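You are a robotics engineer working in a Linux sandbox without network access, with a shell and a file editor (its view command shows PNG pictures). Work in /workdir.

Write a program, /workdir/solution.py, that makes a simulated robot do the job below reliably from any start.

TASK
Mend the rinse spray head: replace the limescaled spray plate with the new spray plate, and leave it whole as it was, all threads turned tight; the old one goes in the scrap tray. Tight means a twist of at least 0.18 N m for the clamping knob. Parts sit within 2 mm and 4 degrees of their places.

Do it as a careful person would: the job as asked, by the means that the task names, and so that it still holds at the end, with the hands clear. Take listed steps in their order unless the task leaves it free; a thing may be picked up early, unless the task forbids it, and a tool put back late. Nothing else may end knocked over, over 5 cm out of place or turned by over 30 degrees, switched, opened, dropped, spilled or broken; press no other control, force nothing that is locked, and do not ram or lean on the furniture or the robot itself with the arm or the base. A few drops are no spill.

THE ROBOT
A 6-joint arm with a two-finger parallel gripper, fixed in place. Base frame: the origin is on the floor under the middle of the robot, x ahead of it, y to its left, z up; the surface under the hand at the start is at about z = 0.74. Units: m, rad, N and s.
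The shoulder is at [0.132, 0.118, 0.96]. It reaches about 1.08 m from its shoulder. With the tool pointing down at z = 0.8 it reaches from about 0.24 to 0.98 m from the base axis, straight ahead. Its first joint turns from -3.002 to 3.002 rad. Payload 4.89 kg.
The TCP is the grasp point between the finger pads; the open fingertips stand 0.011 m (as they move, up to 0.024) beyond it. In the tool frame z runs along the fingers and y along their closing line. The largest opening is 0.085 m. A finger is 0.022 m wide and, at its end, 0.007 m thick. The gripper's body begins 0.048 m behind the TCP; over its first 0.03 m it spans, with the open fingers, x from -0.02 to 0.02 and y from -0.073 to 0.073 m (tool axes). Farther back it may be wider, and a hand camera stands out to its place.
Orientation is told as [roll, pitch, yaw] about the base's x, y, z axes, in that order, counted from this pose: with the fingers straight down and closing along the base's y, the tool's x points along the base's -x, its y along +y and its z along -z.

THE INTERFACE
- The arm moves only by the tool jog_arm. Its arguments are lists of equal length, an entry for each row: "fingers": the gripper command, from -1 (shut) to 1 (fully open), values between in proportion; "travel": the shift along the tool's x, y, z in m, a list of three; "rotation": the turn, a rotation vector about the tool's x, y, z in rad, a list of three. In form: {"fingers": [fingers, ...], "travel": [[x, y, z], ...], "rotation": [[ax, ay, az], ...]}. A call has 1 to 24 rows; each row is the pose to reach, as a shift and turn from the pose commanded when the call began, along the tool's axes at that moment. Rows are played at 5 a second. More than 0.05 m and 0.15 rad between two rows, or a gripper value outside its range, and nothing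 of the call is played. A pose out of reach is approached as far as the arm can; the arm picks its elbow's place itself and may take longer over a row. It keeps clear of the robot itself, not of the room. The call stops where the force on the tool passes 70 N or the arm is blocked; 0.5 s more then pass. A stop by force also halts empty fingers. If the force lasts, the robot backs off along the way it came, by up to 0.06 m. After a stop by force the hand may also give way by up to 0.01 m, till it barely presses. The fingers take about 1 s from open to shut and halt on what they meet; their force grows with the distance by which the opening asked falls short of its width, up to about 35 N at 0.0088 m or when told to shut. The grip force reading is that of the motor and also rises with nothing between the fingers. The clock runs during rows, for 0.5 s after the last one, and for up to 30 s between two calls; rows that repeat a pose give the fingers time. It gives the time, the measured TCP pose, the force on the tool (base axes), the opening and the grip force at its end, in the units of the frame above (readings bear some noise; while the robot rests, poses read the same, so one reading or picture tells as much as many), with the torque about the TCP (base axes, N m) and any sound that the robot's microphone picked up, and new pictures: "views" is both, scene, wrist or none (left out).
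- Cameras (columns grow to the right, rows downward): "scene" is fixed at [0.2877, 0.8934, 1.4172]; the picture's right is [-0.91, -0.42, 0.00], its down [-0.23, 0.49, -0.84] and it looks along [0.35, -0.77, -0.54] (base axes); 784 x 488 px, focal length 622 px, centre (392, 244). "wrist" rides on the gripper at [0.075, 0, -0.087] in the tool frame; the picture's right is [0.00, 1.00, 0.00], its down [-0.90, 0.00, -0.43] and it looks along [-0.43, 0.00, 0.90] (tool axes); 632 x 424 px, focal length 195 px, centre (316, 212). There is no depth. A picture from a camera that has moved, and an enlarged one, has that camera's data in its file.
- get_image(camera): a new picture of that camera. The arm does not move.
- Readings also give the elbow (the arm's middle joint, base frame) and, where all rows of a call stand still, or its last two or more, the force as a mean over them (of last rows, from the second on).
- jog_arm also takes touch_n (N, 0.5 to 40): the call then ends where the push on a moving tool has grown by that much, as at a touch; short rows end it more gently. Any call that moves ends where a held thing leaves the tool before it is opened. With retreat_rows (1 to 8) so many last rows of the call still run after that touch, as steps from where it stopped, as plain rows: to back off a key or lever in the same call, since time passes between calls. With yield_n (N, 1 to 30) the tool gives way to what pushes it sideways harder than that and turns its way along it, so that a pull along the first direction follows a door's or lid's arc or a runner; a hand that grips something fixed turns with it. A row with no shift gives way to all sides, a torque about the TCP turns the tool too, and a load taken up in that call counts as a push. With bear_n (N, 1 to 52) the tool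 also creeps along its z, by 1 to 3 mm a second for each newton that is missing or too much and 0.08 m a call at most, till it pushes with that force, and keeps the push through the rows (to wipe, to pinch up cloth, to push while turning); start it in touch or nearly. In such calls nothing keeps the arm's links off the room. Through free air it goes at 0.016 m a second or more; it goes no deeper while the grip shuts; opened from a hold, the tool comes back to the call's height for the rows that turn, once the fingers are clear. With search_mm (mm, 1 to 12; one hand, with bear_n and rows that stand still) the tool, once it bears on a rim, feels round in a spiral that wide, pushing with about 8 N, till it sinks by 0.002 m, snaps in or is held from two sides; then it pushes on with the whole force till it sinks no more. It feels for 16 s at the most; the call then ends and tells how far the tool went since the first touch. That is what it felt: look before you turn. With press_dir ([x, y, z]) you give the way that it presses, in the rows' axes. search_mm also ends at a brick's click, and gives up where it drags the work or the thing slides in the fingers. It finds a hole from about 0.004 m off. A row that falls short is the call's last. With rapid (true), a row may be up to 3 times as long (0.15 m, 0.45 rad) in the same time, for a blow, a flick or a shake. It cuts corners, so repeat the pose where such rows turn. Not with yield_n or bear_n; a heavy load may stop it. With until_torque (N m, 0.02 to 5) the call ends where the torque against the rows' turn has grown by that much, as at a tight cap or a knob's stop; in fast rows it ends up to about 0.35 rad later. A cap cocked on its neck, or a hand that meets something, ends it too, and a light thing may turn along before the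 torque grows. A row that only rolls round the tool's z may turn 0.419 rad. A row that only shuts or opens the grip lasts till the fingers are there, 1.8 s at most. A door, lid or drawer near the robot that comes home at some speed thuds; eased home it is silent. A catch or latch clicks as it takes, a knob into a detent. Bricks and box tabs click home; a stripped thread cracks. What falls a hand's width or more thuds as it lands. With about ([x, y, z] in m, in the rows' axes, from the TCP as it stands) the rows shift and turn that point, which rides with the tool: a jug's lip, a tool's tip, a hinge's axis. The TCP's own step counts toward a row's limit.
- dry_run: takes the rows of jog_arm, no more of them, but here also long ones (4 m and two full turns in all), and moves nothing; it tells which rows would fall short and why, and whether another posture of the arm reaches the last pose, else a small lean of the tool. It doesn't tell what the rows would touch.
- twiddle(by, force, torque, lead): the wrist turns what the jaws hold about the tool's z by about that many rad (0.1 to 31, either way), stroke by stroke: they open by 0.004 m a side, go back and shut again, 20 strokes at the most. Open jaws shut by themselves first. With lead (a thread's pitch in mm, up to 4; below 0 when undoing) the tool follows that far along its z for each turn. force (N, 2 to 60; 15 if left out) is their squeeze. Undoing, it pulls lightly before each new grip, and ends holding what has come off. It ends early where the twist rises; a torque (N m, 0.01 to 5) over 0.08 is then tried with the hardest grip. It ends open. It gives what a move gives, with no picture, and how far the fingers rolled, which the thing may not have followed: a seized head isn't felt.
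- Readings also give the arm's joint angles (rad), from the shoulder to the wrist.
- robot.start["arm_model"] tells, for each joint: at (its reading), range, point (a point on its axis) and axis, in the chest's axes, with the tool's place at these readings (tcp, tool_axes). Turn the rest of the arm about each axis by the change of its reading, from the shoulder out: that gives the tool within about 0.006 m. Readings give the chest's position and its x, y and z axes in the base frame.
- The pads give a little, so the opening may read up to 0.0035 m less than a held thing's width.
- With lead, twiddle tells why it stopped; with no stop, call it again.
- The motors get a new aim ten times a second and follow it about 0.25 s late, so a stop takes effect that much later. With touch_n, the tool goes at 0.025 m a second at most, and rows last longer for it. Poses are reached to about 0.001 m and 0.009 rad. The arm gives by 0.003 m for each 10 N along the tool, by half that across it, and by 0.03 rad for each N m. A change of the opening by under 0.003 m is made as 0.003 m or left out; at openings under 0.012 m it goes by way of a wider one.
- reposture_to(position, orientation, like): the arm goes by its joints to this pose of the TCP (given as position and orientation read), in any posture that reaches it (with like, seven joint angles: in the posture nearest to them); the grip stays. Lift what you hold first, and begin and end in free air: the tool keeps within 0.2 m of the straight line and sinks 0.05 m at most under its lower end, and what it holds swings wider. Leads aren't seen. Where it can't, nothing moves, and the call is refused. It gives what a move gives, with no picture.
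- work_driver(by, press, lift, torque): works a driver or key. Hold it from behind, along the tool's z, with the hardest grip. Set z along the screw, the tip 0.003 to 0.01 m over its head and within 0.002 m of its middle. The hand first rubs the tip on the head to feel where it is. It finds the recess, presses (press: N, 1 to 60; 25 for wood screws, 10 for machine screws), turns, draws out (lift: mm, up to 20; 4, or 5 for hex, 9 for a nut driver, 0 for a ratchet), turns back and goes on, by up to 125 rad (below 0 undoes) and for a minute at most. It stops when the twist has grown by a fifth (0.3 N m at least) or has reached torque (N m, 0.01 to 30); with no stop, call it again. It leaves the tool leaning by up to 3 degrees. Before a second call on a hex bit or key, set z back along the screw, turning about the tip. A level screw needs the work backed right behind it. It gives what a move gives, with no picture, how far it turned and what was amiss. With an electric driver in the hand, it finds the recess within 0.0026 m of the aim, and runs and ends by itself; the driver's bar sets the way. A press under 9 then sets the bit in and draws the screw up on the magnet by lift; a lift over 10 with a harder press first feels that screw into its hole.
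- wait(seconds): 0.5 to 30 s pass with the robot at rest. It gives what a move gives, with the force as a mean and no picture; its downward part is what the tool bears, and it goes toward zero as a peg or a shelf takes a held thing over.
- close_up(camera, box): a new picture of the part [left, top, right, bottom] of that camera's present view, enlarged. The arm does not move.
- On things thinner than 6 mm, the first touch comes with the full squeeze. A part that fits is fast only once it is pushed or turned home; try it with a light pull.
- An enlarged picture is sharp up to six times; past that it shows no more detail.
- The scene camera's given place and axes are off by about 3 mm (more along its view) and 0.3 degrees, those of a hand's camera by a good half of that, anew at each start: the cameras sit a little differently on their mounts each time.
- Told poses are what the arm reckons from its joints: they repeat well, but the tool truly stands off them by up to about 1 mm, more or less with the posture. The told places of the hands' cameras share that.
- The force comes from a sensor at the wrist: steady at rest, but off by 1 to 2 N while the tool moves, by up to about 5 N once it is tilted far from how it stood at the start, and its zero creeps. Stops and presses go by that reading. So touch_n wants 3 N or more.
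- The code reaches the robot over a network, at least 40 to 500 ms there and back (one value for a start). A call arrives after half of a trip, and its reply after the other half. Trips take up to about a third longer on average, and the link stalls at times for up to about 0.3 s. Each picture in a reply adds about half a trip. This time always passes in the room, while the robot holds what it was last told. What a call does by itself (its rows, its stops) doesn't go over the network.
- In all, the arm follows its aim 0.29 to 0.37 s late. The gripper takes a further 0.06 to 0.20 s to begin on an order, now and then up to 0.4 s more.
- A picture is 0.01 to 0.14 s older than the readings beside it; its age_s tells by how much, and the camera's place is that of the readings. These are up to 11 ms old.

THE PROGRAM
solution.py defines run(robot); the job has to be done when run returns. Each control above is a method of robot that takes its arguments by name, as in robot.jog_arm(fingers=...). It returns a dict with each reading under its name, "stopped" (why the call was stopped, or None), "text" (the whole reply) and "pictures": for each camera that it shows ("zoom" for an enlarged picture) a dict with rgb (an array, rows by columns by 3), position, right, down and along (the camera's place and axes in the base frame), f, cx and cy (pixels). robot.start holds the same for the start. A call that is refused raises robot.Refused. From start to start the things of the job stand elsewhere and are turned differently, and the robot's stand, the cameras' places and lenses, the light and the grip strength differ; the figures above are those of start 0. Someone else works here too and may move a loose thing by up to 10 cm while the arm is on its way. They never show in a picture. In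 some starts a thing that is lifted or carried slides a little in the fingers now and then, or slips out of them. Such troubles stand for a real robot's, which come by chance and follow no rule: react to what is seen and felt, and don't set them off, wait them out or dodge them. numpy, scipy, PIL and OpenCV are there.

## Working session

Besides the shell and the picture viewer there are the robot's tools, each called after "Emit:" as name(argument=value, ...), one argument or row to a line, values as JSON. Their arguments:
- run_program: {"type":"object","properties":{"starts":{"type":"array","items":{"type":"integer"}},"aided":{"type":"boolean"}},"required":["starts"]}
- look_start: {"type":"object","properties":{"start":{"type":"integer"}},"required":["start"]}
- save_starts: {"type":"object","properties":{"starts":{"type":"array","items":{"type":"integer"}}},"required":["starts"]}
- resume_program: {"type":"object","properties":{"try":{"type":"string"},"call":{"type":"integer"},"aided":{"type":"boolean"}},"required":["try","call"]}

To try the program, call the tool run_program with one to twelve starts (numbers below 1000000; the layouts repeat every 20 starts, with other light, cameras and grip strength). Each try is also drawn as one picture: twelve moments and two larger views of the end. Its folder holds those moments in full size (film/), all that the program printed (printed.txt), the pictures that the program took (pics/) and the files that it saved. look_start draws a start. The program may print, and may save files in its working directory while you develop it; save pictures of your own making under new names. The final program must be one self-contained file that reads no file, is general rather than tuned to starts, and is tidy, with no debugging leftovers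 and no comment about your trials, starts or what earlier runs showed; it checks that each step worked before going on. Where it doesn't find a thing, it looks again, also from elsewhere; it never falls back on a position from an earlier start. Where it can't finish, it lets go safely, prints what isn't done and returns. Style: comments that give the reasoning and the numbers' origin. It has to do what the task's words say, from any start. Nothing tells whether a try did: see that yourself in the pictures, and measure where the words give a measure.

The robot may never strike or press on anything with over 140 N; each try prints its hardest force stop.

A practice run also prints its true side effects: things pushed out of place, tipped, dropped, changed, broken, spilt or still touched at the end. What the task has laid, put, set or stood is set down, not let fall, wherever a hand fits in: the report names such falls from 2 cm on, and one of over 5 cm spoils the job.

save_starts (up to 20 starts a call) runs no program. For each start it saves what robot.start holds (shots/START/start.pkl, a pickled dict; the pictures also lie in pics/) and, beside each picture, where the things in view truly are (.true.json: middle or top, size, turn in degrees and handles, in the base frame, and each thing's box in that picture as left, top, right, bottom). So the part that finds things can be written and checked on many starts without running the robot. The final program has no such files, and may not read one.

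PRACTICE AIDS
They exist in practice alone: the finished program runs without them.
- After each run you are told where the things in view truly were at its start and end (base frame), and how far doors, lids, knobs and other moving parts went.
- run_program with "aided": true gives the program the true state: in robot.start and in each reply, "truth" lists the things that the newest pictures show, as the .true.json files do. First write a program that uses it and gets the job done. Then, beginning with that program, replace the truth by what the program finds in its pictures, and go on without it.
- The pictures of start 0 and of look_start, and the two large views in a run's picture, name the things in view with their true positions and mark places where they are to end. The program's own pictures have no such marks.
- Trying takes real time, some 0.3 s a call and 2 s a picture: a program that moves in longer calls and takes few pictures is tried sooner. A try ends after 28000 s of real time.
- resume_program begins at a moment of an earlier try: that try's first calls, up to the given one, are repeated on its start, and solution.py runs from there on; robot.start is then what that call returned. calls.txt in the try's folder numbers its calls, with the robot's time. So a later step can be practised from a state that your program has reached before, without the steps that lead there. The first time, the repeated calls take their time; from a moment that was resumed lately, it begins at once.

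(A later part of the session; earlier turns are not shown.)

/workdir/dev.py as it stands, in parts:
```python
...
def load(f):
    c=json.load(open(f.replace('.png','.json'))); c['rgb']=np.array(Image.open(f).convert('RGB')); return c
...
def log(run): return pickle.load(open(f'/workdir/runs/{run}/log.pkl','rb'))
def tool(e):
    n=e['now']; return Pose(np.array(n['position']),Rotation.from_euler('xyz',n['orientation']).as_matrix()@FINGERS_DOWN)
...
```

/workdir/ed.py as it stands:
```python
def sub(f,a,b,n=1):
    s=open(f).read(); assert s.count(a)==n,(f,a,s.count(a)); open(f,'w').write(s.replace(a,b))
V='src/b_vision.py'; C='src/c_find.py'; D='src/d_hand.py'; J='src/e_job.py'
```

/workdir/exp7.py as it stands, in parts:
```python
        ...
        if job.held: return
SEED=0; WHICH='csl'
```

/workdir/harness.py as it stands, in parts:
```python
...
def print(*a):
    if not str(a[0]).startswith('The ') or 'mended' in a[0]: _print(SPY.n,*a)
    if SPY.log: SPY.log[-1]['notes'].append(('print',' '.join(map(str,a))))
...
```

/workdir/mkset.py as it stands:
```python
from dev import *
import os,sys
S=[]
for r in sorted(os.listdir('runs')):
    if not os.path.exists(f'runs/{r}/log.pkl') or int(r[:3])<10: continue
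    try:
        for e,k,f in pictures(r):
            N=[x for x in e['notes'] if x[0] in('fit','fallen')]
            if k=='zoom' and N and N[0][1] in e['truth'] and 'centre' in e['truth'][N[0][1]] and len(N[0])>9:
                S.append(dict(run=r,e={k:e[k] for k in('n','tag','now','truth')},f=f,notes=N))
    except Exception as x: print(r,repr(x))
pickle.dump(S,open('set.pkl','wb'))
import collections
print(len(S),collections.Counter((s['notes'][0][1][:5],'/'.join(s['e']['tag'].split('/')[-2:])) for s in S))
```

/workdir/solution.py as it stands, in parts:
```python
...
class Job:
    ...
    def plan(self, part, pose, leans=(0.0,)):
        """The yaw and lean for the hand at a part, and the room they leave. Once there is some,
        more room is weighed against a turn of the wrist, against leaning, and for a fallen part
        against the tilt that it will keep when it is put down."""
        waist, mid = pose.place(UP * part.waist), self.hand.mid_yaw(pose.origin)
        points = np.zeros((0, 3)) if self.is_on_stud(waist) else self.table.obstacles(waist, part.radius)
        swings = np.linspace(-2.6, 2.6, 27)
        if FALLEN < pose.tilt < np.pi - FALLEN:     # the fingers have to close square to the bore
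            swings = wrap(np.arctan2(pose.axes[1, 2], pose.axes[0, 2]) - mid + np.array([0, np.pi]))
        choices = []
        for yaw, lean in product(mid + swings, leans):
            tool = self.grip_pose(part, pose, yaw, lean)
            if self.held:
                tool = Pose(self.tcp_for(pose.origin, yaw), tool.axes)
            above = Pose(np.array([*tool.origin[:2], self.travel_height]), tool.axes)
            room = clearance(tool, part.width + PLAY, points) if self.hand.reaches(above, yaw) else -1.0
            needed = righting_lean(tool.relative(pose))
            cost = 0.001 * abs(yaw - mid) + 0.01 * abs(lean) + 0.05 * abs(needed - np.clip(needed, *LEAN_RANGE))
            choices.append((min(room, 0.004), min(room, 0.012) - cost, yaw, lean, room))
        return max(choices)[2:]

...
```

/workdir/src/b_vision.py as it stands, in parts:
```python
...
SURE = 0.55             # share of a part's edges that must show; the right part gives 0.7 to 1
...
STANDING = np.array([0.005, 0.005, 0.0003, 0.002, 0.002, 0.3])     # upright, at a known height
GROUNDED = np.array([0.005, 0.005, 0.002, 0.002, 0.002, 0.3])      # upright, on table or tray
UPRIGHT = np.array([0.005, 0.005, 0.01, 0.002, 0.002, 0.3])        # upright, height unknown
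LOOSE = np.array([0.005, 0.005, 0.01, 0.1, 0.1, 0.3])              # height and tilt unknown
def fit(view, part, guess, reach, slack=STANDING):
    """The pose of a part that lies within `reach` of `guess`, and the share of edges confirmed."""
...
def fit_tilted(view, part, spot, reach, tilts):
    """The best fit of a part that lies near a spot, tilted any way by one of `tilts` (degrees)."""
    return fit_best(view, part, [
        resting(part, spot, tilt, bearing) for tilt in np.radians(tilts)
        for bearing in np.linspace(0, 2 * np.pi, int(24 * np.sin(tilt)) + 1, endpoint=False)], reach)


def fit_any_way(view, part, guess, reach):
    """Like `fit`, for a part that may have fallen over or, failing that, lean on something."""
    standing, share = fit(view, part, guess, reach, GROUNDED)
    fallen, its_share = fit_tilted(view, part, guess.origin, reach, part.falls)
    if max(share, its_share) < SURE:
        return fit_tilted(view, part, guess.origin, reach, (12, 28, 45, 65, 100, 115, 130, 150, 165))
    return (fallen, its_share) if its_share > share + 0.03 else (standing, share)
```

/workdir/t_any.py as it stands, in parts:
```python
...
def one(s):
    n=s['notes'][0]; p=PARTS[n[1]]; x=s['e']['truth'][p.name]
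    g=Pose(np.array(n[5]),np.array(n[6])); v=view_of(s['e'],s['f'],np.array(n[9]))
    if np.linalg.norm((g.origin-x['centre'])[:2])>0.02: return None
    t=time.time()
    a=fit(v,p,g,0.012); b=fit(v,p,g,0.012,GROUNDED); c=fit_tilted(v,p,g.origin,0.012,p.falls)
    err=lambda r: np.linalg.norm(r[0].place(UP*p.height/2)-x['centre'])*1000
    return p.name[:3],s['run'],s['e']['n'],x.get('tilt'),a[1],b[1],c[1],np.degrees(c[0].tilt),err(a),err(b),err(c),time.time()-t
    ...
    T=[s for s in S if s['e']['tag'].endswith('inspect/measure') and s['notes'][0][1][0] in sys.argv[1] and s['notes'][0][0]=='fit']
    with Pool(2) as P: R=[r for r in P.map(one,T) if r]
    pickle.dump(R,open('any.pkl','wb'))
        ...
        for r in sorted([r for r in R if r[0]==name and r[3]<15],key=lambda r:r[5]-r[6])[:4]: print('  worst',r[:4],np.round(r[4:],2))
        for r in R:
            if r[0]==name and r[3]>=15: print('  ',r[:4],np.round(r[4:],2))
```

```bash
cd /workdir && python - <<'E'
from dev import *
import os
lifts=0
for r in sorted(os.listdir('runs')):
    if not os.path.exists(f'runs/{r}/log.pkl') or int(r[:3])<8: continue
    L=log(r); n=sum(1 for e in L if e['tag'].endswith('hold/withdraw')); lifts+=n
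    for a,e in zip(L,L[1:]):
        if 'left the tool' in (e['stopped'] or ''):
            print(r,e['n'],'/'.join(e['tag'].split('/')[-3:]),'t',e['now']['clock'],'z',a['now']['position'][2],'->',e['now']['position'][2],'w',a['now']['width'],'lean',round(np.arccos(-tool(e).axes[2,2]),2),'lifts in run',n)
print(lifts)
E
```

```text
009_start6 101 set_down/carry_to/travel t 220.5 z 0.9306 -> 0.9301 w 0.0585 lean 0.0 lifts in run 10
009_start6 140 pick/hold/withdraw t 286.1 z 0.8849 -> 0.9131 w 0.0168 lean 0.0 lifts in run 10
010_start10 120 pick/hold/withdraw t 218.2 z 0.8856 -> 0.9091 w 0.0168 lean 0.0 lifts in run 7
010_start3 120 scrap/set_down/carry_to t 226.6 z 0.9362 -> 0.835 w 0.0168 lean 0.0 lifts in run 3
011_start114 145 pick/hold/withdraw t 255.4 z 0.7707 -> 0.8928 w 0.018 lean 0.0 lifts in run 7
011_start116 95 park/set_down/carry_to t 193.2 z 0.9328 -> 0.8263 w 0.0575 lean 0.01 lifts in run 2
017_start100 339 grasp/hold/withdraw t 582.1 z 0.7707 -> 0.8191 w 0.0173 lean 0.0 lifts in run 13
017_start103 274 grasp t 477.6 z 0.7747 -> 0.7745 w 0.0296 lean 0.5 lifts in run 11
017_start105 219  t 471.2 z 1.0201 -> 0.9057 w 0.0167 lean 0.93 lifts in run 11
017_start105 288 grasp/hold/withdraw t 608.1 z 0.774 -> 0.8303 w 0.0167 lean 0.5 lifts in run 11
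019_start100 457 set_down/carry_to/travel t 896.5 z 0.9454 -> 0.8287 w 0.0587 lean 0.0 lifts in run 15
019_start100 481 bring:spray/park/set_down t 938.8 z 0.8264 -> 0.7958 w 0.0585 lean 0.01 lifts in run 15
019_start101 749 set_down/carry_to/travel t 1387.9 z 0.9452 -> 0.9462 w 0.0583 lean 0.69 lifts in run 13
019_start116 356 grasp/hold/withdraw t 723.0 z 0.7643 -> 0.9046 w 0.0584 lean 0.25 lifts in run 22
019_start116 812 grasp/hold/withdraw t 1575.8 z 0.8853 -> 0.9306 w 0.0168 lean 0.0 lifts in run 22
020_start101 411 grasp/hold/withdraw t 762.2 z 0.7732 -> 0.8609 w 0.0168 lean 0.4 lifts in run 16
020_start105 434 grasp/hold/withdraw t 998.5 z 0.7734 -> 0.8674 w 0.018 lean 0.4 lifts in run 18
020_start116 230 set_down/carry_to/travel t 457.9 z 0.946 -> 0.8241 w 0.0575 lean 0.0 lifts in run 24
020_start116 568 grasp/hold/withdraw t 1099.9 z 0.766 -> 0.8902 w 0.0487 lean 0.7 lifts in run 24
021_start100 111 set_down/carry_to/travel t 208.0 z 0.9457 -> 0.9454 w 0.0467 lean 0.14 lifts in run 5
021_start116 108 grasp t 213.8 z 0.8816 -> 0.8838 w 0.0615 lean 0.7 lifts in run 3
021_start116 119 grasp t 232.1 z 0.8819 -> 0.8839 w 0.0609 lean 0.7 lifts in run 3
021_start116 131 grasp/hold/withdraw t 251.3 z 0.8812 -> 0.9058 w 0.0464 lean 0.7 lifts in run 3
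021_start116 146 grasp t 276.0 z 0.8816 -> 0.8835 w 0.0611 lean 0.7 lifts in run 3
021_start116 157 grasp t 293.6 z 0.8816 -> 0.8837 w 0.0615 lean 0.7 lifts in run 3
021_start116 168 grasp t 311.3 z 0.8821 -> 0.8837 w 0.0615 lean 0.7 lifts in run 3
023_start135 110 grasp/hold/withdraw t 210.5 z 0.8865 -> 0.9087 w 0.0165 lean 0.0 lifts in run 7
468
```

```bash
cd /workdir && python - <<'E'
from dev import *
import os
for r in sorted(os.listdir('runs')):
    if r[:3]!='023': continue
    L=log(r)
    print(r,[(e['n'],n[1][:3],round(n[2],1),round(n[3],2),round(n[4],3)) for e in L for n in e['notes'] if n[0]=='plan' and n[5]>1])
E
```

```text
023_start120 [(82, 'spr', 0.0, 0.0, 0.02), (105, 'lim', 0.0, 0.0, 0.02), (129, 'new', -0.2, 0.0, 0.012), (147, 'spr', 0.0, 0.0, 0.02), (165, 'cla', 0.0, 0.0, 0.02)]
023_start121 [(82, 'spr', 0.0, 0.0, 0.02), (105, 'lim', 0.0, 0.0, 0.02), (129, 'new', 0.4, 0.0, 0.02), (147, 'spr', 0.0, 0.0, 0.02), (165, 'cla', -0.4, 0.0, 0.013)]
023_start122 [(82, 'spr', 0.0, 0.0, 0.02), (105, 'lim', 0.0, 0.0, 0.02), (130, 'new', 0.2, 0.0, 0.015), (148, 'spr', 0.0, 0.0, 0.02), (166, 'cla', 0.0, 0.0, 0.02)]
023_start123 [(81, 'spr', 0.0, 0.0, 0.02), (104, 'lim', 0.0, 0.0, 0.02), (128, 'new', 0.0, 0.0, 0.018), (146, 'spr', 0.0, 0.0, 0.02), (164, 'cla', 0.0, 0.0, 0.02)]
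023_start124 [(81, 'spr', 0.0, 0.0, 0.02), (104, 'lim', 0.0, 0.0, 0.02), (129, 'new', 0.0, 0.0, 0.02), (147, 'spr', 0.0, 0.0, 0.02), (165, 'cla', 0.6, 0.0, 0.02), (190, 'cla', 0.0, 0.0, 0.02)]
023_start125 [(81, 'spr', 0.0, 0.0, 0.02), (111, 'lim', 0.0, 0.0, 0.02), (135, 'lim', -1.4, 0.4, 0.004), (161, 'lim', 0.0, 0.0, 0.02), (186, 'new', 0.4, 0.0, 0.019), (204, 'spr', 0.0, 0.0, 0.017), (222, 'cla', 0.0, 0.0, 0.02)]
023_start126 [(81, 'spr', 0.0, 0.0, 0.02), (104, 'lim', 0.0, 0.0, 0.02), (128, 'new', 0.0, 0.0, 0.02), (146, 'spr', 0.0, 0.0, 0.02), (164, 'cla', 0.6, 0.0, 0.02)]
023_start127 [(81, 'spr', 0.0, 0.0, 0.02), (104, 'lim', 0.0, 0.0, 0.02), (129, 'new', -0.4, 0.0, 0.013), (147, 'spr', 0.0, 0.0, 0.02), (165, 'cla', 0.0, 0.0, 0.02)]
023_start128 [(82, 'spr', 0.0, 0.0, 0.02), (105, 'lim', 0.0, 0.0, 0.02), (129, 'new', 0.0, 0.0, 0.02), (147, 'spr', 0.0, 0.0, 0.02), (161, 'spr', 0.0, 0.0, 0.018), (179, 'cla', 0.0, 0.0, 0.02)]
023_start129 [(87, 'spr', 0.0, 0.0, 0.02), (110, 'lim', 0.0, 0.0, 0.02), (134, 'new', -0.2, 0.0, 0.016), (152, 'spr', -1.0, 0.0, 0.016), (171, 'cla', 0.0, 0.0, 0.02)]
023_start134 [(81, 'spr', 0.0, 0.0, 0.02), (104, 'lim', 0.0, 0.0, 0.02), (128, 'new', 0.0, 0.0, 0.02), (146, 'spr', 0.0, 0.0, 0.02), (164, 'cla', 0.0, 0.0, 0.02)]
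023_start135 [(81, 'spr', 0.0, 0.0, 0.02), (104, 'lim', 0.0, 0.0, 0.02), (121, 'lim', 0.0, 0.0, 0.02), (146, 'new', 0.0, 0.0, 0.02), (164, 'spr', 0.0, 0.0, 0.02), (182, 'cla', 0.0, 0.0, 0.02)]
```

```bash
cd /workdir && python - <<'E'
from ed import *
sub(J,'0.01 * abs(lean) + 0.05','0.02 * abs(lean) + 0.06')
E
sed -i "s/^SEED=0; WHICH='csl'/SEED=1; WHICH='ln'/" exp7.py && cat src/*.py harness.py exp7.py > solution.py; sed -n '/^def _run/,$p' exp7.py | head -8
```

```text
def _run(spy):
    global JOB
    JOB=job=Job(spy); job.persist(job.prepare); rng=np.random.default_rng(int(abs(spy.start['position'][0])*1e4)+SEED)
    for part in (KNOB,GUARD,OLD_PLATE,NEW_PLATE):
        if part.name[0] not in WHICH:
            if part is not NEW_PLATE: job.persist(job.scrap if part is OLD_PLATE else lambda: job.bring(part,job.park))
            continue
        job.persist(lambda: job.bring(part,job.park))
```

Emit:
run_program(
  starts=[100,101,102,103,105,116],
  aided=true,
)

```text
start 100: the program ran to its end; ended at 477 s after 277 calls; force stops 0; side effects: none; picture: runs/026_start100/film.png
truly, at the start (base frame, m): new spray plate middle [0.511, 0.362, 0.748], turned -74.0 degrees; spray guard middle [0.595, 0.305, 0.866], turned -90.0 degrees; clamping knob middle [0.595, 0.305, 0.887], turned -90.0 degrees; limescaled spray plate middle [0.595, 0.305, 0.863], turned -90.0 degrees; scrap tray top [0.743, 0.29, 0.744], turned 88.0 degrees
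truly, at the end (base frame, m): new spray plate middle [0.596, 0.435, 0.748], turned 105.0 degrees; spray guard middle [0.475, 0.255, 0.753], turned -92.0 degrees; clamping knob middle [0.595, 0.175, 0.748], turned 168.0 degrees; limescaled spray plate middle [0.747, 0.289, 0.752], turned 69.0 degrees; scrap tray top [0.747, 0.29, 0.744], turned 89.0 degrees; scrap tray middle [0.747, 0.29, 0.752], turned 89.0 degrees; spray head leaflet middle [0.929, 0.309, 0.873], turned -90.0 degrees
128 set-up failed the limescaled spray plate is no longer where it was seen
130 BEGIN limesca tilt 0 at [-0.082  0.148  0.008]
148 Setback: the limescaled spray plate has slipped out of the fingers.
192 END limesca tilt 0 at [ 0.152 -0.016  0.012] 62 calls
208 Setback: the new spray plate has slipped out of the fingers.
252 tipped new spr tilt 0 at [-0.087  0.073  0.008]
252 BEGIN new spr tilt 0 at [-0.087  0.073  0.008]
277 END new spr tilt 0 at [0.001 0.13  0.008] 25 calls

start 101: the program ran to its end; ended at 691 s after 387 calls; force stops 0; side effects: none; picture: runs/026_start101/film.png
truly, at the start (base frame, m): new spray plate middle [0.506, -0.573, 0.748], turned 77.0 degrees; spray guard middle [0.395, -0.595, 0.866], turned -90.0 degrees; clamping knob middle [0.395, -0.595, 0.887], turned -90.0 degrees; limescaled spray plate middle [0.395, -0.595, 0.863], turned -90.0 degrees; scrap tray top [0.47, -0.434, 0.744], turned -88.0 degrees; passage light switch middle [0.864, -0.1, 1.147], turned to -5.0 degrees (shut 5.0, open -5.0)
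truly, at the end (base frame, m): new spray plate middle [0.345, -0.715, 0.748], turned 65.0 degrees; spray guard middle [0.275, -0.545, 0.753], turned -107.0 degrees; clamping knob middle [0.446, -0.714, 0.748], turned -128.0 degrees; scrap tray middle [0.47, -0.434, 0.752], turned -88.0 degrees; spray head leaflet middle [0.714, -0.595, 0.873], turned -90.0 degrees; pan support middle [0.545, -1.02, 0.771], turned -110.0 degrees; small burner cap middle [0.378, -1.11, 0.747], turned -90.0 degrees
truly, parts that move: passage light switch turns from 5 (shut) to -5 (open) degrees: -5 at the start, -5 to -5 on the way, -5 at the end
127 set-up failed the limescaled spray plate is no longer where it was seen
129 BEGIN limesca tilt 0 at [ 0.026 -0.169  0.008]
156 END limesca tilt 0 at [0.076 0.161 0.012] 27 calls
198 tipped new spr tilt 180 at [-0.113 -0.077  0.008]
219 BEGIN new spr tilt 180 at [0.109 0.143 0.012]
320 Setback: the new spray plate is no longer where it was seen.
338 Setback: the new spray plate has slipped out of the fingers.
387 END new spr tilt 0 at [-0.05  -0.12   0.008] 168 calls

start 102: the program ran to its end; ended at 591 s after 331 calls; force stops 0; side effects: none; picture: runs/026_start102/film.png
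truly, at the start (base frame, m): new spray plate middle [0.68, 0.308, 0.748], turned 26.0 degrees; spray guard middle [0.545, 0.305, 0.866], turned -90.0 degrees; clamping knob middle [0.545, 0.305, 0.887], turned -90.0 degrees; limescaled spray plate middle [0.545, 0.305, 0.863], turned -90.0 degrees; scrap tray top [0.637, 0.431, 0.744], turned -95.0 degrees
truly, at the end (base frame, m): new spray plate middle [0.415, 0.306, 0.748], turned -56.0 degrees; spray guard middle [0.381, 0.44, 0.753], turned -53.0 degrees; clamping knob middle [0.593, 0.185, 0.748], turned -177.0 degrees; limescaled spray plate middle [0.638, 0.432, 0.752], turned -120.0 degrees; scrap tray top [0.638, 0.431, 0.744], turned -95.0 degrees; scrap tray middle [0.638, 0.431, 0.752], turned -95.0 degrees
137 tipped limesca tilt 180 at [-0.093  0.107  0.008]
159 BEGIN limesca tilt 180 at [0.059 0.13  0.012]
263 END limesca tilt 0 at [0.093 0.126 0.012] 104 calls
306 tipped new spr tilt 0 at [0.003 0.126 0.008]
306 BEGIN new spr tilt 0 at [0.003 0.126 0.008]
331 END new spr tilt 0 at [-0.13   0.     0.008] 25 calls

start 103: the program ran to its end; ended at 425 s after 235 calls; force stops 0; side effects: spray plate old on the floor; spray plate old was dropped, not set down; picture: runs/026_start103/film.png
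truly, at the start (base frame, m): new spray plate middle [0.236, -0.723, 0.748], turned -61.0 degrees; spray guard middle [0.405, -0.595, 0.866], turned -180.0 degrees; clamping knob middle [0.405, -0.595, 0.887], turned -180.0 degrees; limescaled spray plate middle [0.405, -0.595, 0.863], turned -180.0 degrees; scrap tray top [0.369, -0.723, 0.744], turned 67.0 degrees; scrap tray middle [0.369, -0.723, 0.752], turned 67.0 degrees; pan support middle [-0.02, -0.745, 0.771], turned 160.0 degrees
truly, at the end (base frame, m): new spray plate middle [0.355, -0.475, 0.748], turned -50.0 degrees; spray guard middle [0.525, -0.645, 0.753], turned -172.0 degrees; clamping knob middle [0.285, -0.545, 0.748], turned 95.0 degrees; scrap tray top [0.369, -0.723, 0.744], turned 67.0 degrees; scrap tray middle [0.369, -0.723, 0.752], turned 67.0 degrees
137 tipped limesca tilt 0 at [ 0.391  0.074 -0.732]
139 BEGIN limesca tilt 0 at [ 0.391  0.074 -0.732]
164 FAILED the limescaled spray plate was not found
166 END limesca tilt 0 at [ 0.391  0.074 -0.732] 27 calls
203 set-up failed the arm fell short of its aim
214 BEGIN new spr tilt 0 at [0.05  0.12  0.008]
235 END new spr tilt 0 at [-0.05   0.12   0.008] 21 calls

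start 105: the program ran to its end; ended at 534 s after 248 calls; force stops 0; side effects: none; picture: runs/026_start105/film.png
truly, at the start (base frame, m): new spray plate middle [0.545, 0.059, 0.748], turned -174.0 degrees; spray guard middle [0.595, 0.155, 0.866], turned -90.0 degrees; clamping knob middle [0.595, 0.155, 0.887], turned -90.0 degrees; limescaled spray plate middle [0.595, 0.155, 0.863], turned -90.0 degrees; scrap tray top [0.728, 0.135, 0.744], turned -68.0 degrees; small burner cap middle [0.578, -0.36, 0.747], turned -90.0 degrees; pan support middle [0.745, -0.27, 0.771], turned -110.0 degrees
truly, at the end (base frame, m): new spray plate middle [0.595, 0.025, 0.748], turned 55.0 degrees; spray guard middle [0.545, 0.274, 0.753], turned -83.0 degrees; clamping knob middle [0.475, 0.206, 0.748], turned -155.0 degrees; limescaled spray plate middle [0.73, 0.135, 0.752], turned -135.0 degrees; scrap tray top [0.728, 0.135, 0.744], turned -68.0 degrees; scrap tray middle [0.728, 0.135, 0.752], turned -68.0 degrees; pan support middle [0.745, -0.27, 0.771], turned -110.0 degrees; spray head leaflet middle [0.943, 0.159, 0.873], turned -90.0 degrees; small burner cap middle [0.578, -0.36, 0.747], turned -90.0 degrees
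136 tipped limesca tilt 0 at [-0.104  0.002  0.008]
138 BEGIN limesca tilt 0 at [-0.104  0.002  0.008]
165 END limesca tilt 0 at [ 0.135 -0.02   0.012] 27 calls
179 Setback: the new spray plate has slipped out of the fingers.
223 tipped new spr tilt 0 at [-0.11  -0.01   0.008]
223 BEGIN new spr tilt 0 at [-0.11  -0.01   0.008]
248 END new spr tilt 0 at [-0.    -0.13   0.008] 25 calls

start 116: the program ran to its end; ended at 519 s after 290 calls; force stops 0; side effects: none; picture: runs/026_start116/film.png
truly, at the start (base frame, m): new spray plate middle [0.635, 0.163, 0.748], turned -66.0 degrees; spray guard middle [0.545, 0.255, 0.866], turned -90.0 degrees; clamping knob middle [0.545, 0.255, 0.887], turned -90.0 degrees; limescaled spray plate middle [0.545, 0.255, 0.863], turned -90.0 degrees; scrap tray top [0.686, 0.331, 0.744], turned -101.0 degrees; spray head leaflet middle [0.881, 0.257, 0.873], turned -90.0 degrees; scrap tray middle [0.686, 0.331, 0.752], turned -101.0 degrees; pan support middle [0.695, -0.17, 0.771], turned -110.0 degrees
truly, at the end (base frame, m): new spray plate middle [0.665, 0.204, 0.748], turned -89.0 degrees; spray guard middle [0.495, 0.375, 0.753], turned -77.0 degrees; clamping knob middle [0.425, 0.306, 0.748], turned -156.0 degrees; limescaled spray plate middle [0.686, 0.332, 0.752], turned -95.0 degrees; scrap tray top [0.686, 0.331, 0.744], turned -101.0 degrees; scrap tray middle [0.686, 0.331, 0.752], turned -101.0 degrees; spray head leaflet middle [0.881, 0.257, 0.873], turned -90.0 degrees; pan support middle [0.695, -0.17, 0.771], turned -110.0 degrees
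94 Setback: the spray guard has slipped out of the fingers.
108 Setback: the spray guard is no longer where it was seen.
165 set-up failed the limescaled spray plate has slipped out of the fingers
167 BEGIN limesca tilt 0 at [-0.004 -0.127  0.008]
183 Setback: the limescaled spray plate has slipped out of the fingers.
212 END limesca tilt 0 at [0.141 0.077 0.012] 45 calls
226 Setback: the new spray plate has slipped out of the fingers.
263 set-up failed the new spray plate has slipped out of the fingers
265 BEGIN new spr tilt 0 at [ 0.004 -0.125  0.008]
290 END new spr tilt 0 at [ 0.12  -0.051  0.008] 25 calls
```

```bash
cd /workdir && python - <<'E'
from dev import *
import os
for r in sorted(os.listdir('runs')):
    if r[:3]!='026': continue
    L=log(r); n=sum(1 for e in L if e['tag'].endswith('hold/withdraw'))
    for a,e in zip(L,L[1:]):
        if 'left the tool' in (e['stopped'] or ''):
            print(r,e['n'],'/'.join(e['tag'].split('/')[-3:]),'t',e['now']['clock'],'z',a['now']['position'][2],'->',e['now']['position'][2],'w',a['now']['width'],a['now']['grasp_force'],'lean',round(np.arccos(-tool(e).axes[2,2]),2),'lifts in run',n)
E
python rep.py f 026_start101 | awk '$1>=219 || ($1==">>" || $1=="plan") && $2>=219' | grep -vE "plan.* 1\. *\]" | cut -c1-170
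```

```text
026_start100 148 set_down/carry_to/travel t 259.4 z 0.9462 -> 0.9462 w 0.0168 28.4 lean 0.0 lifts in run 9
026_start100 208 set_down/carry_to/travel t 363.6 z 0.9455 -> 0.9455 w 0.018 29.1 lean 0.01 lifts in run 9
026_start101 338 grasp/hold/withdraw t 601.7 z 0.767 -> 0.8347 w 0.0485 41.5 lean 0.7 lifts in run 12
026_start105 179 grasp/hold/withdraw t 388.4 z 0.7718 -> 0.8688 w 0.0176 41.2 lean 0.01 lifts in run 9
026_start116 94 bring:spray/park/set_down t 190.1 z 0.8264 -> 0.7971 w 0.0575 38.7 lean 0.01 lifts in run 11
026_start116 165 grasp/hold/withdraw t 308.5 z 0.7736 -> 0.8925 w 0.0164 38.7 lean 0.39 lifts in run 11
026_start116 183 grasp/hold/withdraw t 337.4 z 0.772 -> 0.8224 w 0.0168 39.2 lean 0.0 lifts in run 11
026_start116 226 grasp/hold/withdraw t 411.6 z 0.771 -> 0.9447 w 0.0168 38.9 lean 0.0 lifts in run 11
026_start116 263 grasp/hold/withdraw t 473.8 z 0.7735 -> 0.9375 w 0.0181 38.9 lean 0.4 lifts in run 11
   plan 81 spray [0.   0.   0.02 5.  ]
   plan 102 limes [0.   0.   0.02 5.  ]
   >> 127 set-up failed the limescaled spray plate is no longer where it was seen
   >> 129 BEGIN limesca tilt 0 at [ 0.026 -0.169  0.008]
   plan 138 limes [0.    0.    0.016 5.   ]
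   >> 156 END limesca tilt 0 at [0.076 0.161 0.012] 27 calls
   plan 163 new s [0.4  0.   0.02 5.  ]
   >> 198 tipped new spr tilt 180 at [-0.113 -0.077  0.008]
   >> 219 BEGIN new spr tilt 180 at [0.109 0.143 0.012]
226 find/inspect/measure new spra fit q=0.14 err [-2.5  0.3  3.5] tilt 0.0/180 spin -11 inhand [ -7.   -8.3 205.3]
226 find/inspect/measure new spra fallen q=0.73 err [-0.4  0.9  0.1] tilt 176.8/180 spin 13 inhand [ -4.5  -7.8 185.9]
   >> 226 The new spray plate lies tilted by 177 degrees; setting it up.
   plan 226 new s [ 2.     0.25  -0.004 11.   ]
   >> 226 The new spray plate is hemmed in; drawing it clear.
   plan 226 new s [0.    0.    0.012 3.   ]
238 find/inspect/measure new spra fit q=0.13 err [-2.7  0.8  3.1] tilt 0.0/180 spin 9 inhand [ -4.6  -8.9 204.2]
238 find/inspect/measure new spra fallen q=0.72 err [-0.8  1.2  0.4] tilt 177.0/180 spin -15 inhand [ -2.2  -8.6 185.4]
   >> 238 The new spray plate lies tilted by 177 degrees; setting it up.
   plan 238 new s [ 2.6    0.55   0.004 11.   ]
241 pick/grasp/measure new spra fit q=0.65 err [ 0.6 -0.7 -0.4] tilt 179.9/180 spin -13 inhand [21.9  0.2 43.8]
252 find/inspect/measure new spra fit q=0.15 err [-2.5  1.   3.6] tilt 0.0/180 spin 1 inhand [ -7.8 -11.5 205.4]
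252 find/inspect/measure new spra fallen q=0.74 err [-0.4  1.5  0.5] tilt 177.4/180 spin -23 inhand [ -5.3 -11.  186.3]
   >> 252 The new spray plate lies tilted by 177 degrees; setting it up.
   plan 252 new s [ 2.6    0.55   0.004 11.   ]
   >> 252 The new spray plate is hemmed in; drawing it clear.
   plan 252 new s [0.   0.   0.02 3.  ]
264 find/inspect/measure new spra fit q=0.14 err [-2.1  0.7  4.2] tilt 0.0/180 spin -7 inhand [-10.5  -5.5 205.7]
264 find/inspect/measure new spra fallen q=0.75 err [0.1 1.  0.5] tilt 176.8/180 spin 17 inhand [ -7.8  -5.1 186. ]
   >> 264 The new spray plate lies tilted by 177 degrees; setting it up.
   plan 264 new s [ 2.6    0.55   0.006 11.   ]
267 pick/grasp/measure new spra fit q=0.74 err [ 0.3 -0.2  1.2] tilt 178.0/180 spin -25 inhand [21.8  0.6 45.2]
272 park/set_down/measure_grip new spra fit q=0.80 err [ 0.8  0.9 -0.6] tilt 179.6/180 spin 13 inhand [0.7 0.3 9.3]
276 park/set_down/measure_grip new spra fit q=0.81 err [-0.4 -0.4  2. ] tilt 100.9/102 spin -16 inhand [-0.8  0.1 12. ]
286 find/inspect/measure new spra fit q=0.15 err [-0.3 -0.3  0.5] tilt 0.0/180 spin -19 inhand [ 27.   -0.  206.4]
286 find/inspect/measure new spra fallen q=1.00 err [-0.4 -0.3  0.4] tilt 178.9/180 spin 2 inhand [ 27.1   0.1 190.3]
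   >> 286 The new spray plate lies tilted by 179 degrees; setting it up.
   plan 286 new s [ 1.2  -0.8   0.01 11.  ]
289 pick/grasp/measure new spra fit q=1.00 err [-0.6 -0.4  0.2] tilt 179.0/180 spin -28 inhand [-29.9  -0.3  39.1]
294 park/set_down/measure_grip new spra fit q=0.68 err [ 1.6 -0.6 -3.5] tilt 170.0/180 spin -10 inhand [ 1.1 -1.1  9.8]
298 park/set_down/measure_grip new spra fit q=0.57 err [ 1.6  0.  -3.8] tilt 86.0/94 spin 27 inhand [1.3 0.6 9.9]
308 find/inspect/measure new spra fit q=0.01 err [32.5 26.   7.3] tilt 0.0/143 spin 5 inhand [-10.   -0.3 206.8]
308 find/inspect/measure new spra fallen q=0.07 err [34.1  4.3 -0.4] tilt 140.2/143 spin -28 inhand [ -5.2 -17.9 184.9]
308 find/inspect/measure new spra fallen q=0.06 err [21.6 31.1 -5.5] tilt 105.0/143 spin 2 inhand [-14.    1.3 184. ]
315 find/inspect/measure new spra fit q=0.18 err [-6.3 -1.4  3.8] tilt 0.0/143 spin 28 inhand [  2.8  -2.6 205. ]
315 find/inspect/measure new spra fallen q=0.78 err [-1.   1.1  1.8] tilt 141.1/143 spin -16 inhand [  3.9  -2.7 188.8]
   >> 315 The new spray plate lies tilted by 141 degrees; setting it up.
   plan 315 new s [-0.543  0.55   0.017 11.   ]
318 pick/grasp/measure new spra fit q=0.00 err [-8.2 -6.7  7.1] tilt 141.1/143 spin 21 inhand [10.1 -7.9 49. ]
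319 pick/grasp/measure new spra fit q=0.32 err [ 0.3 -8.1 -3.9] tilt 132.4/143 spin -30 inhand [28.4 -9.  33. ]
320 pick/grasp/measure new spra fit q=0.00 err [-1.6 -0.6  3.1] tilt 141.1/143 spin 21 inhand [16.8 -1.8 44.9]
   >> 320 Setback: the new spray plate is no longer where it was seen.
329 find/inspect/measure new spra fit q=0.18 err [-5.6 -2.   4.6] tilt 0.0/143 spin 8 inhand [  3.3  -3.9 207.1]
329 find/inspect/measure new spra fallen q=0.77 err [-0.4  0.6  2.5] tilt 141.2/143 spin -26 inhand [  4.   -3.9 190.8]
   >> 329 The new spray plate lies tilted by 141 degrees; setting it up.
   plan 329 new s [-0.533  0.7    0.007 11.   ]
332 pick/grasp/measure new spra fit q=0.00 err [-2.4  0.3  5.4] tilt 141.2/143 spin 26 inhand [20.8 -0.2 44.3]
333 pick/grasp/measure new spra fit q=0.24 err [-8.4 10.3 13.7] tilt 146.7/143 spin -2 inhand [21.8  9.9 46.2]
334 pick/grasp/measure new spra fit q=0.38 err [0.1 1.5 3.9] tilt 139.8/143 spin -6 inhand [23.3  0.9 43. ]
   >> 338 Setback: the new spray plate has slipped out of the fingers.
347 find/inspect/measure new spra fit q=0.33 err [  0.5   0.6 -12. ] tilt 0.0/180 spin 9 inhand [  5.5  -0.2 193.5]
347 find/inspect/measure new spra fallen q=0.78 err [0.4 0.6 0.4] tilt 179.2/180 spin -18 inhand [  5.5  -0.2 189.9]
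   >> 347 The new spray plate lies tilted by 179 degrees; setting it up.
   plan 347 new s [-0.4   0.7   0.01 11.  ]
350 pick/grasp/measure new spra fit q=0.67 err [ 0.2 -0.3 -1.4] tilt 179.7/180 spin -11 inhand [26.3 -0.4 40.7]
355 park/set_down/measure_grip new spra fit q=0.65 err [-0.5  0.5 -0.2] tilt 179.6/180 spin -12 inhand [ 0.4  0.  13.1]
359 park/set_down/measure_grip new spra fit q=0.48 err [ 2.4  0.4 -8.1] tilt 93.0/88 spin -27 inhand [5.6 0.3 7.9]
359 park/set_down/measure_grip new spra fallen q=0.50 err [ 2.3  1.  -8. ] tilt 92.9/88 spin -29 inhand [5.6 0.8 8. ]
369 find/inspect/measure new spra fit q=1.00 err [-1.   0.5 -0.2] tilt 0.0/0 spin 30 inhand [  7.   -1.6 206.5]
369 find/inspect/measure new spra fallen q=0.68 err [  1.8  -1.8 -11.7] tilt 163.7/0 spin 26 inhand [  9.8  -1.6 179.3]
   plan 369 new s [0.    0.    0.018 5.   ]
372 pick/grasp/measure new spra fit q=1.00 err [-1.   0.5 -0.3] tilt 0.3/0 spin 30 inhand [-0.4 -0.9 70.7]
377 park/set_down/measure_grip new spra fit q=0.99 err [-0.5  0.2 -0.4] tilt 0.2/0 spin 30 inhand [-0.4  0.1 30.5]
381 park/set_down/measure_grip new spra fit q=0.98 err [-0.5 -0.1 -0.8] tilt 0.2/0 spin -30 inhand [-0.2  0.  30.7]
387 park/set_down/measure new spra fit q=1.00 err [-0.1  1.   0.1] tilt 0.0/0 spin 29 inhand [ -1.8   1.3 205.4]
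   >> 387 END new spr tilt 0 at [-0.05  -0.12   0.008] 168 calls
```

```bash
cd /workdir && cat src/*.py > /tmp/all.py; python -m pyflakes /tmp/all.py 2>&1 | head; python -m pycodestyle --max-line-length=120 /tmp/all.py 2>&1 | head -5; awk 'length>115{print FILENAME":"FNR": "length}' src/*.py; awk '{n[int(length/10)]++} END{for(k in n) print k*10,n[k]}' /tmp/all.py | sort -n | tail -4; python - <<'E'
import ast,re
src=open('/tmp/all.py').read(); t=ast.parse(src)
names=[n.name for n in ast.walk(t) if isinstance(n,(ast.FunctionDef,ast.ClassDef))]+[x.id for n in t.body if isinstance(n,ast.Assign) for y in n.targets for x in ast.walk(y) if isinstance(x,ast.Name)]
print([n for n in names if len(re.findall(r'\b'+n+r'\b',src))<2])
E
```

```text
python3.13: No module named pyflakes
python3.13: No module named pycodestyle
src/d_hand.py:124: 122
src/e_job.py:139: 118
src/e_job.py:394: 117
src/e_job.py:442: 118
90 140
100 52
110 17
120 1
[]
```

```bash
cd /workdir && python - <<'E'
from ed import *
sub(V,'''GROUNDED = np.array([0.005, 0.005, 0.002, 0.002, 0.002, 0.3])      # upright, on table or tray
''','')
s=open(V).read(); i=s.index('def fit_any_way')
open(V,'w').write(s[:i]+'''def fit_any_way(view, part, guess, reach):
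    """Like `fit`, for a part that may also stand on something low, have fallen over or, failing
    all that, lean on something. A less likely case has to fit clearly better."""
    best, share = fit(view, part, guess, reach)
    for pose, its_share in (fit(view, part, guess, reach, UPRIGHT),
                            fit_tilted(view, part, guess.origin, reach, part.falls)):
        if its_share > share + 0.04:
            best, share = pose, its_share
    if share < SURE:
        return fit_tilted(view, part, guess.origin, reach, (12, 28, 45, 65, 100, 115, 130, 150, 165))
    return best, share
''')
E
python mkset.py >/dev/null; sed -i 's/b=fit(v,p,g,0.012,GROUNDED)/b=fit(v,p,g,0.012,UPRIGHT)/' t_any.py
python - <<'E'
s=open('/workdir/t_any.py').read()
s=s.replace("    with Pool","    T=[s for i,s in enumerate(T) if s['e']['truth'][s['notes'][0][1]].get('tilt',0)>=15 or i%int(sys.argv[2])==0]; print(len(T))\n    with Pool")
s=s.replace("""        for r in R:
            if r[0]==name and r[3]>=15: print('  ',r[:4],np.round(r[4:],2))""","""        F=sorted([r for r in R if r[0]==name and r[3]>=15],key=lambda r:r[6]-max(r[4:6])); print(' fallen',len(F))
        for r in F[:7]: print('  ',r[:4],np.round(r[4:],2))""")
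open('/workdir/t_any.py','w').write(s)
E
export OMP_NUM_THREADS=1 OPENBLAS_NUM_THREADS=1; time timeout 570 python t_any.py scn 4
```

```text
354
cla upright 16
[[  0.81   0.78   0.38  82.09   0.41   0.62   5.97   1.04   0.27   0.22]
 [  0.81   0.79   0.41  84.6    0.42   0.62   6.45   1.11   0.27   0.23]
 [  0.83   0.81   0.49  91.54   0.45   0.64   7.74   1.33   0.27   0.27]
 [  0.87   0.86   0.54  98.88   0.8    1.72  10.52   1.84   0.35   0.34]
 [  0.9    0.92   0.57 100.03   1.5    3.06  15.26   2.18   0.4    0.41]
 [  0.94   0.94   0.58 100.9    1.88   4.1   16.91   2.43   0.53   0.49]]
  worst ('cla', '011_start114', 194, 0) [ 0.84  0.8   0.57 99.23  0.8   1.83 11.92  1.85]
  worst ('cla', '010_start7', 179, 0) [ 0.85  0.84  0.58 99.32  0.88  0.62  7.58  1.89]
  worst ('cla', '023_start134', 164, 0) [ 0.94  0.83  0.55 98.6   0.68  2.48 10.05  2.09]
  worst ('cla', '017_start105', 103, 0) [  0.83   0.84   0.56 100.11   1.72   1.91   7.91   1.79]
 fallen 49
   ('cla', '019_start101', 155, 161) [ 0.55  0.56  0.4  97.06  4.12  3.12  6.    1.56]
   ('cla', '020_start103', 133, 180) [  0.68   0.84   0.85 179.92   1.02   1.49   2.27   2.36]
   ('cla', '020_start103', 159, 180) [  0.72   0.77   0.82 179.96   1.44   1.35   3.18   2.28]
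   ('cla', '020_start116', 134, 180) [  0.78   0.81   0.86 179.75   1.6    1.65   2.36   1.18]
   ('cla', '020_start116', 159, 180) [  0.71   0.78   0.87 179.66   1.54   2.3    1.69   1.64]
   ('cla', '019_start114', 137, 180) [  0.7    0.77   0.86 179.69   0.63   3.92   1.4    2.32]
   ('cla', '019_start101', 196, 180) [  0.77   0.72   0.87 179.75   1.16   1.86   1.94   1.72]
new upright 12
[[  1.     1.     0.59 149.49   0.32   0.37   2.68   1.84   0.3    0.3 ]
 [  1.     1.     0.6  151.6    0.35   0.38   2.79   1.89   0.3    0.3 ]
 [  1.     1.     0.62 159.12   0.47   0.43   3.2    2.06   0.32   0.32]
 [  1.     1.     0.66 159.48   0.87   1.1   14.75   2.22   0.34   0.34]
 [  1.     1.     0.68 167.07   1.43   1.48  15.5    2.72   0.38   0.38]
 [  1.     1.     0.7  167.32   1.65   1.78  15.86   2.8    0.41   0.41]]
  worst ('new', '023_start122', 130, 0) [  1.     1.     0.7  159.53   1.43   1.26  14.71   2.19]
  worst ('new', '026_start100', 238, 0) [  1.     1.     0.68 167.12   0.52   0.93   3.19   2.73]
  worst ('new', '017_start100', 309, 0) [  1.     1.     0.68 166.58   0.32   0.41   2.68   2.07]
  worst ('new', '026_start105', 230, 0) [  1.     1.     0.67 159.42   1.65   1.78  14.79   2.58]
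 fallen 9
   ('new', '026_start101', 238, 180) [  0.13   0.28   0.72 176.99   5.03  12.04   1.46   2.64]
   ('new', '026_start101', 252, 180) [  0.14   0.28   0.73 177.39   4.98  12.16   1.57   2.64]
   ('new', '026_start101', 226, 180) [  0.13   0.28   0.73 176.79   4.85  12.42   0.99   2.64]
   ('new', '026_start101', 264, 180) [  0.14   0.26   0.75 176.76   4.72  12.13   1.17   2.77]
   ('new', '026_start101', 207, 180) [  0.13   0.33   0.82 179.08   2.17  12.29   0.69   2.34]
   ('new', '026_start101', 329, 143) [  0.18   0.18   0.77 141.25   6.48  10.93   2.61   2.79]
   ('new', '026_start101', 315, 143) [  0.19   0.18   0.78 141.12   7.08   6.94   2.36   2.87]
spr upright 38
[[  0.86   0.87   0.55 176.29   0.15   0.18   1.36   1.78   0.17   0.17]
 [  0.89   0.89   0.63 176.36   0.24   0.22   1.41   1.8    0.17   0.17]
 [  0.92   0.92   0.68 176.48   0.45   0.42   1.63   2.54   0.19   0.19]
 [  0.94   0.94   0.72 176.78   0.77   0.91   2.57   3.09   0.23   0.23]
 [  0.97   0.97   0.74 176.97   1.37   1.42   4.77   3.66   0.28   0.28]
 [  0.97   0.97   0.78 179.59   1.48   1.71   5.65   3.78   0.31   0.31]]
  worst ('spr', '023_start127', 81, 0) [  0.94   0.94   0.78 176.83   1.18   1.06   2.62   2.64]
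  worst ('spr', '011_start114', 85, 0) [  0.91   0.91   0.73 177.01   0.34   0.31   1.9    3.14]
  worst ('spr', '010_start10', 92, 0) [  0.92   0.92   0.74 176.74   1.48   1.49   2.65   3.65]
  worst ('spr', '010_start12', 86, 0) [  0.92   0.92   0.74 176.84   0.55   0.54   2.15   3.49]
 fallen 194
   ('spr', '020_start114', 300, 180) [  0.47   0.45   0.78 179.38   1.34   1.83   0.87   2.17]
   ('spr', '020_start114', 323, 180) [  0.47   0.45   0.8  179.31   1.36   1.81   0.95   1.63]
   ('spr', '019_start114', 650, 180) [  0.42   0.44   0.78 179.33   0.89   3.29   0.98   3.06]
   ('spr', '019_start114', 304, 180) [  0.38   0.39   0.78 179.37   1.43   3.12   0.67   3.67]
   ('spr', '019_start114', 325, 180) [  0.43   0.42   0.83 179.16   1.77   2.39   1.34   3.44]
   ('spr', '019_start105', 220, 180) [  0.49   0.5    0.9  179.13   1.87   2.97   1.91   3.9 ]
   ('spr', '020_start101', 289, 180) [  0.27   0.37   0.79 179.36   5.41   2.9    1.86   2.08]
real	7m4.615s
user	13m33.572s
sys	0m5.387s
```

```bash
cd /workdir && python - <<'E'
from ed import *
s=open(V).read(); i=s.index('def fit_any_way')
open(V,'w').write(s[:i]+'''def fit_any_way(view, part, guess, reach):
    """Like `fit`, for a part that may also have fallen over, stand on something low or, failing
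    all that, lean on something. Each case has to fit 0.04 better than the likelier one before it."""
    cases = [fit(view, part, guess, reach), fit_tilted(view, part, guess.origin, reach, part.falls),
             fit(view, part, guess, reach, UPRIGHT)]
    pose, share = cases[np.argmax([share - 0.04 * rank for rank, (_, share) in enumerate(cases)])]
    if share < SURE:
        return fit_tilted(view, part, guess.origin, reach, (12, 28, 45, 65, 100, 115, 130, 150, 165))
    return pose, share
''')
E
python - <<'E'
import pickle,numpy as np
R=pickle.load(open('/workdir/any.pkl','rb')); bad=0
for r in R:
    k=np.argmax([r[4],r[6]-.04,r[5]-.08])
    if (k==1)!=(r[3]>=15): print(r[:4],np.round(r[4:],2))
print(len(R))
E
```

```text
('cla', '019_start101', 155, 161) [ 0.55  0.56  0.4  97.06  4.12  3.12  6.    1.56]
318
```

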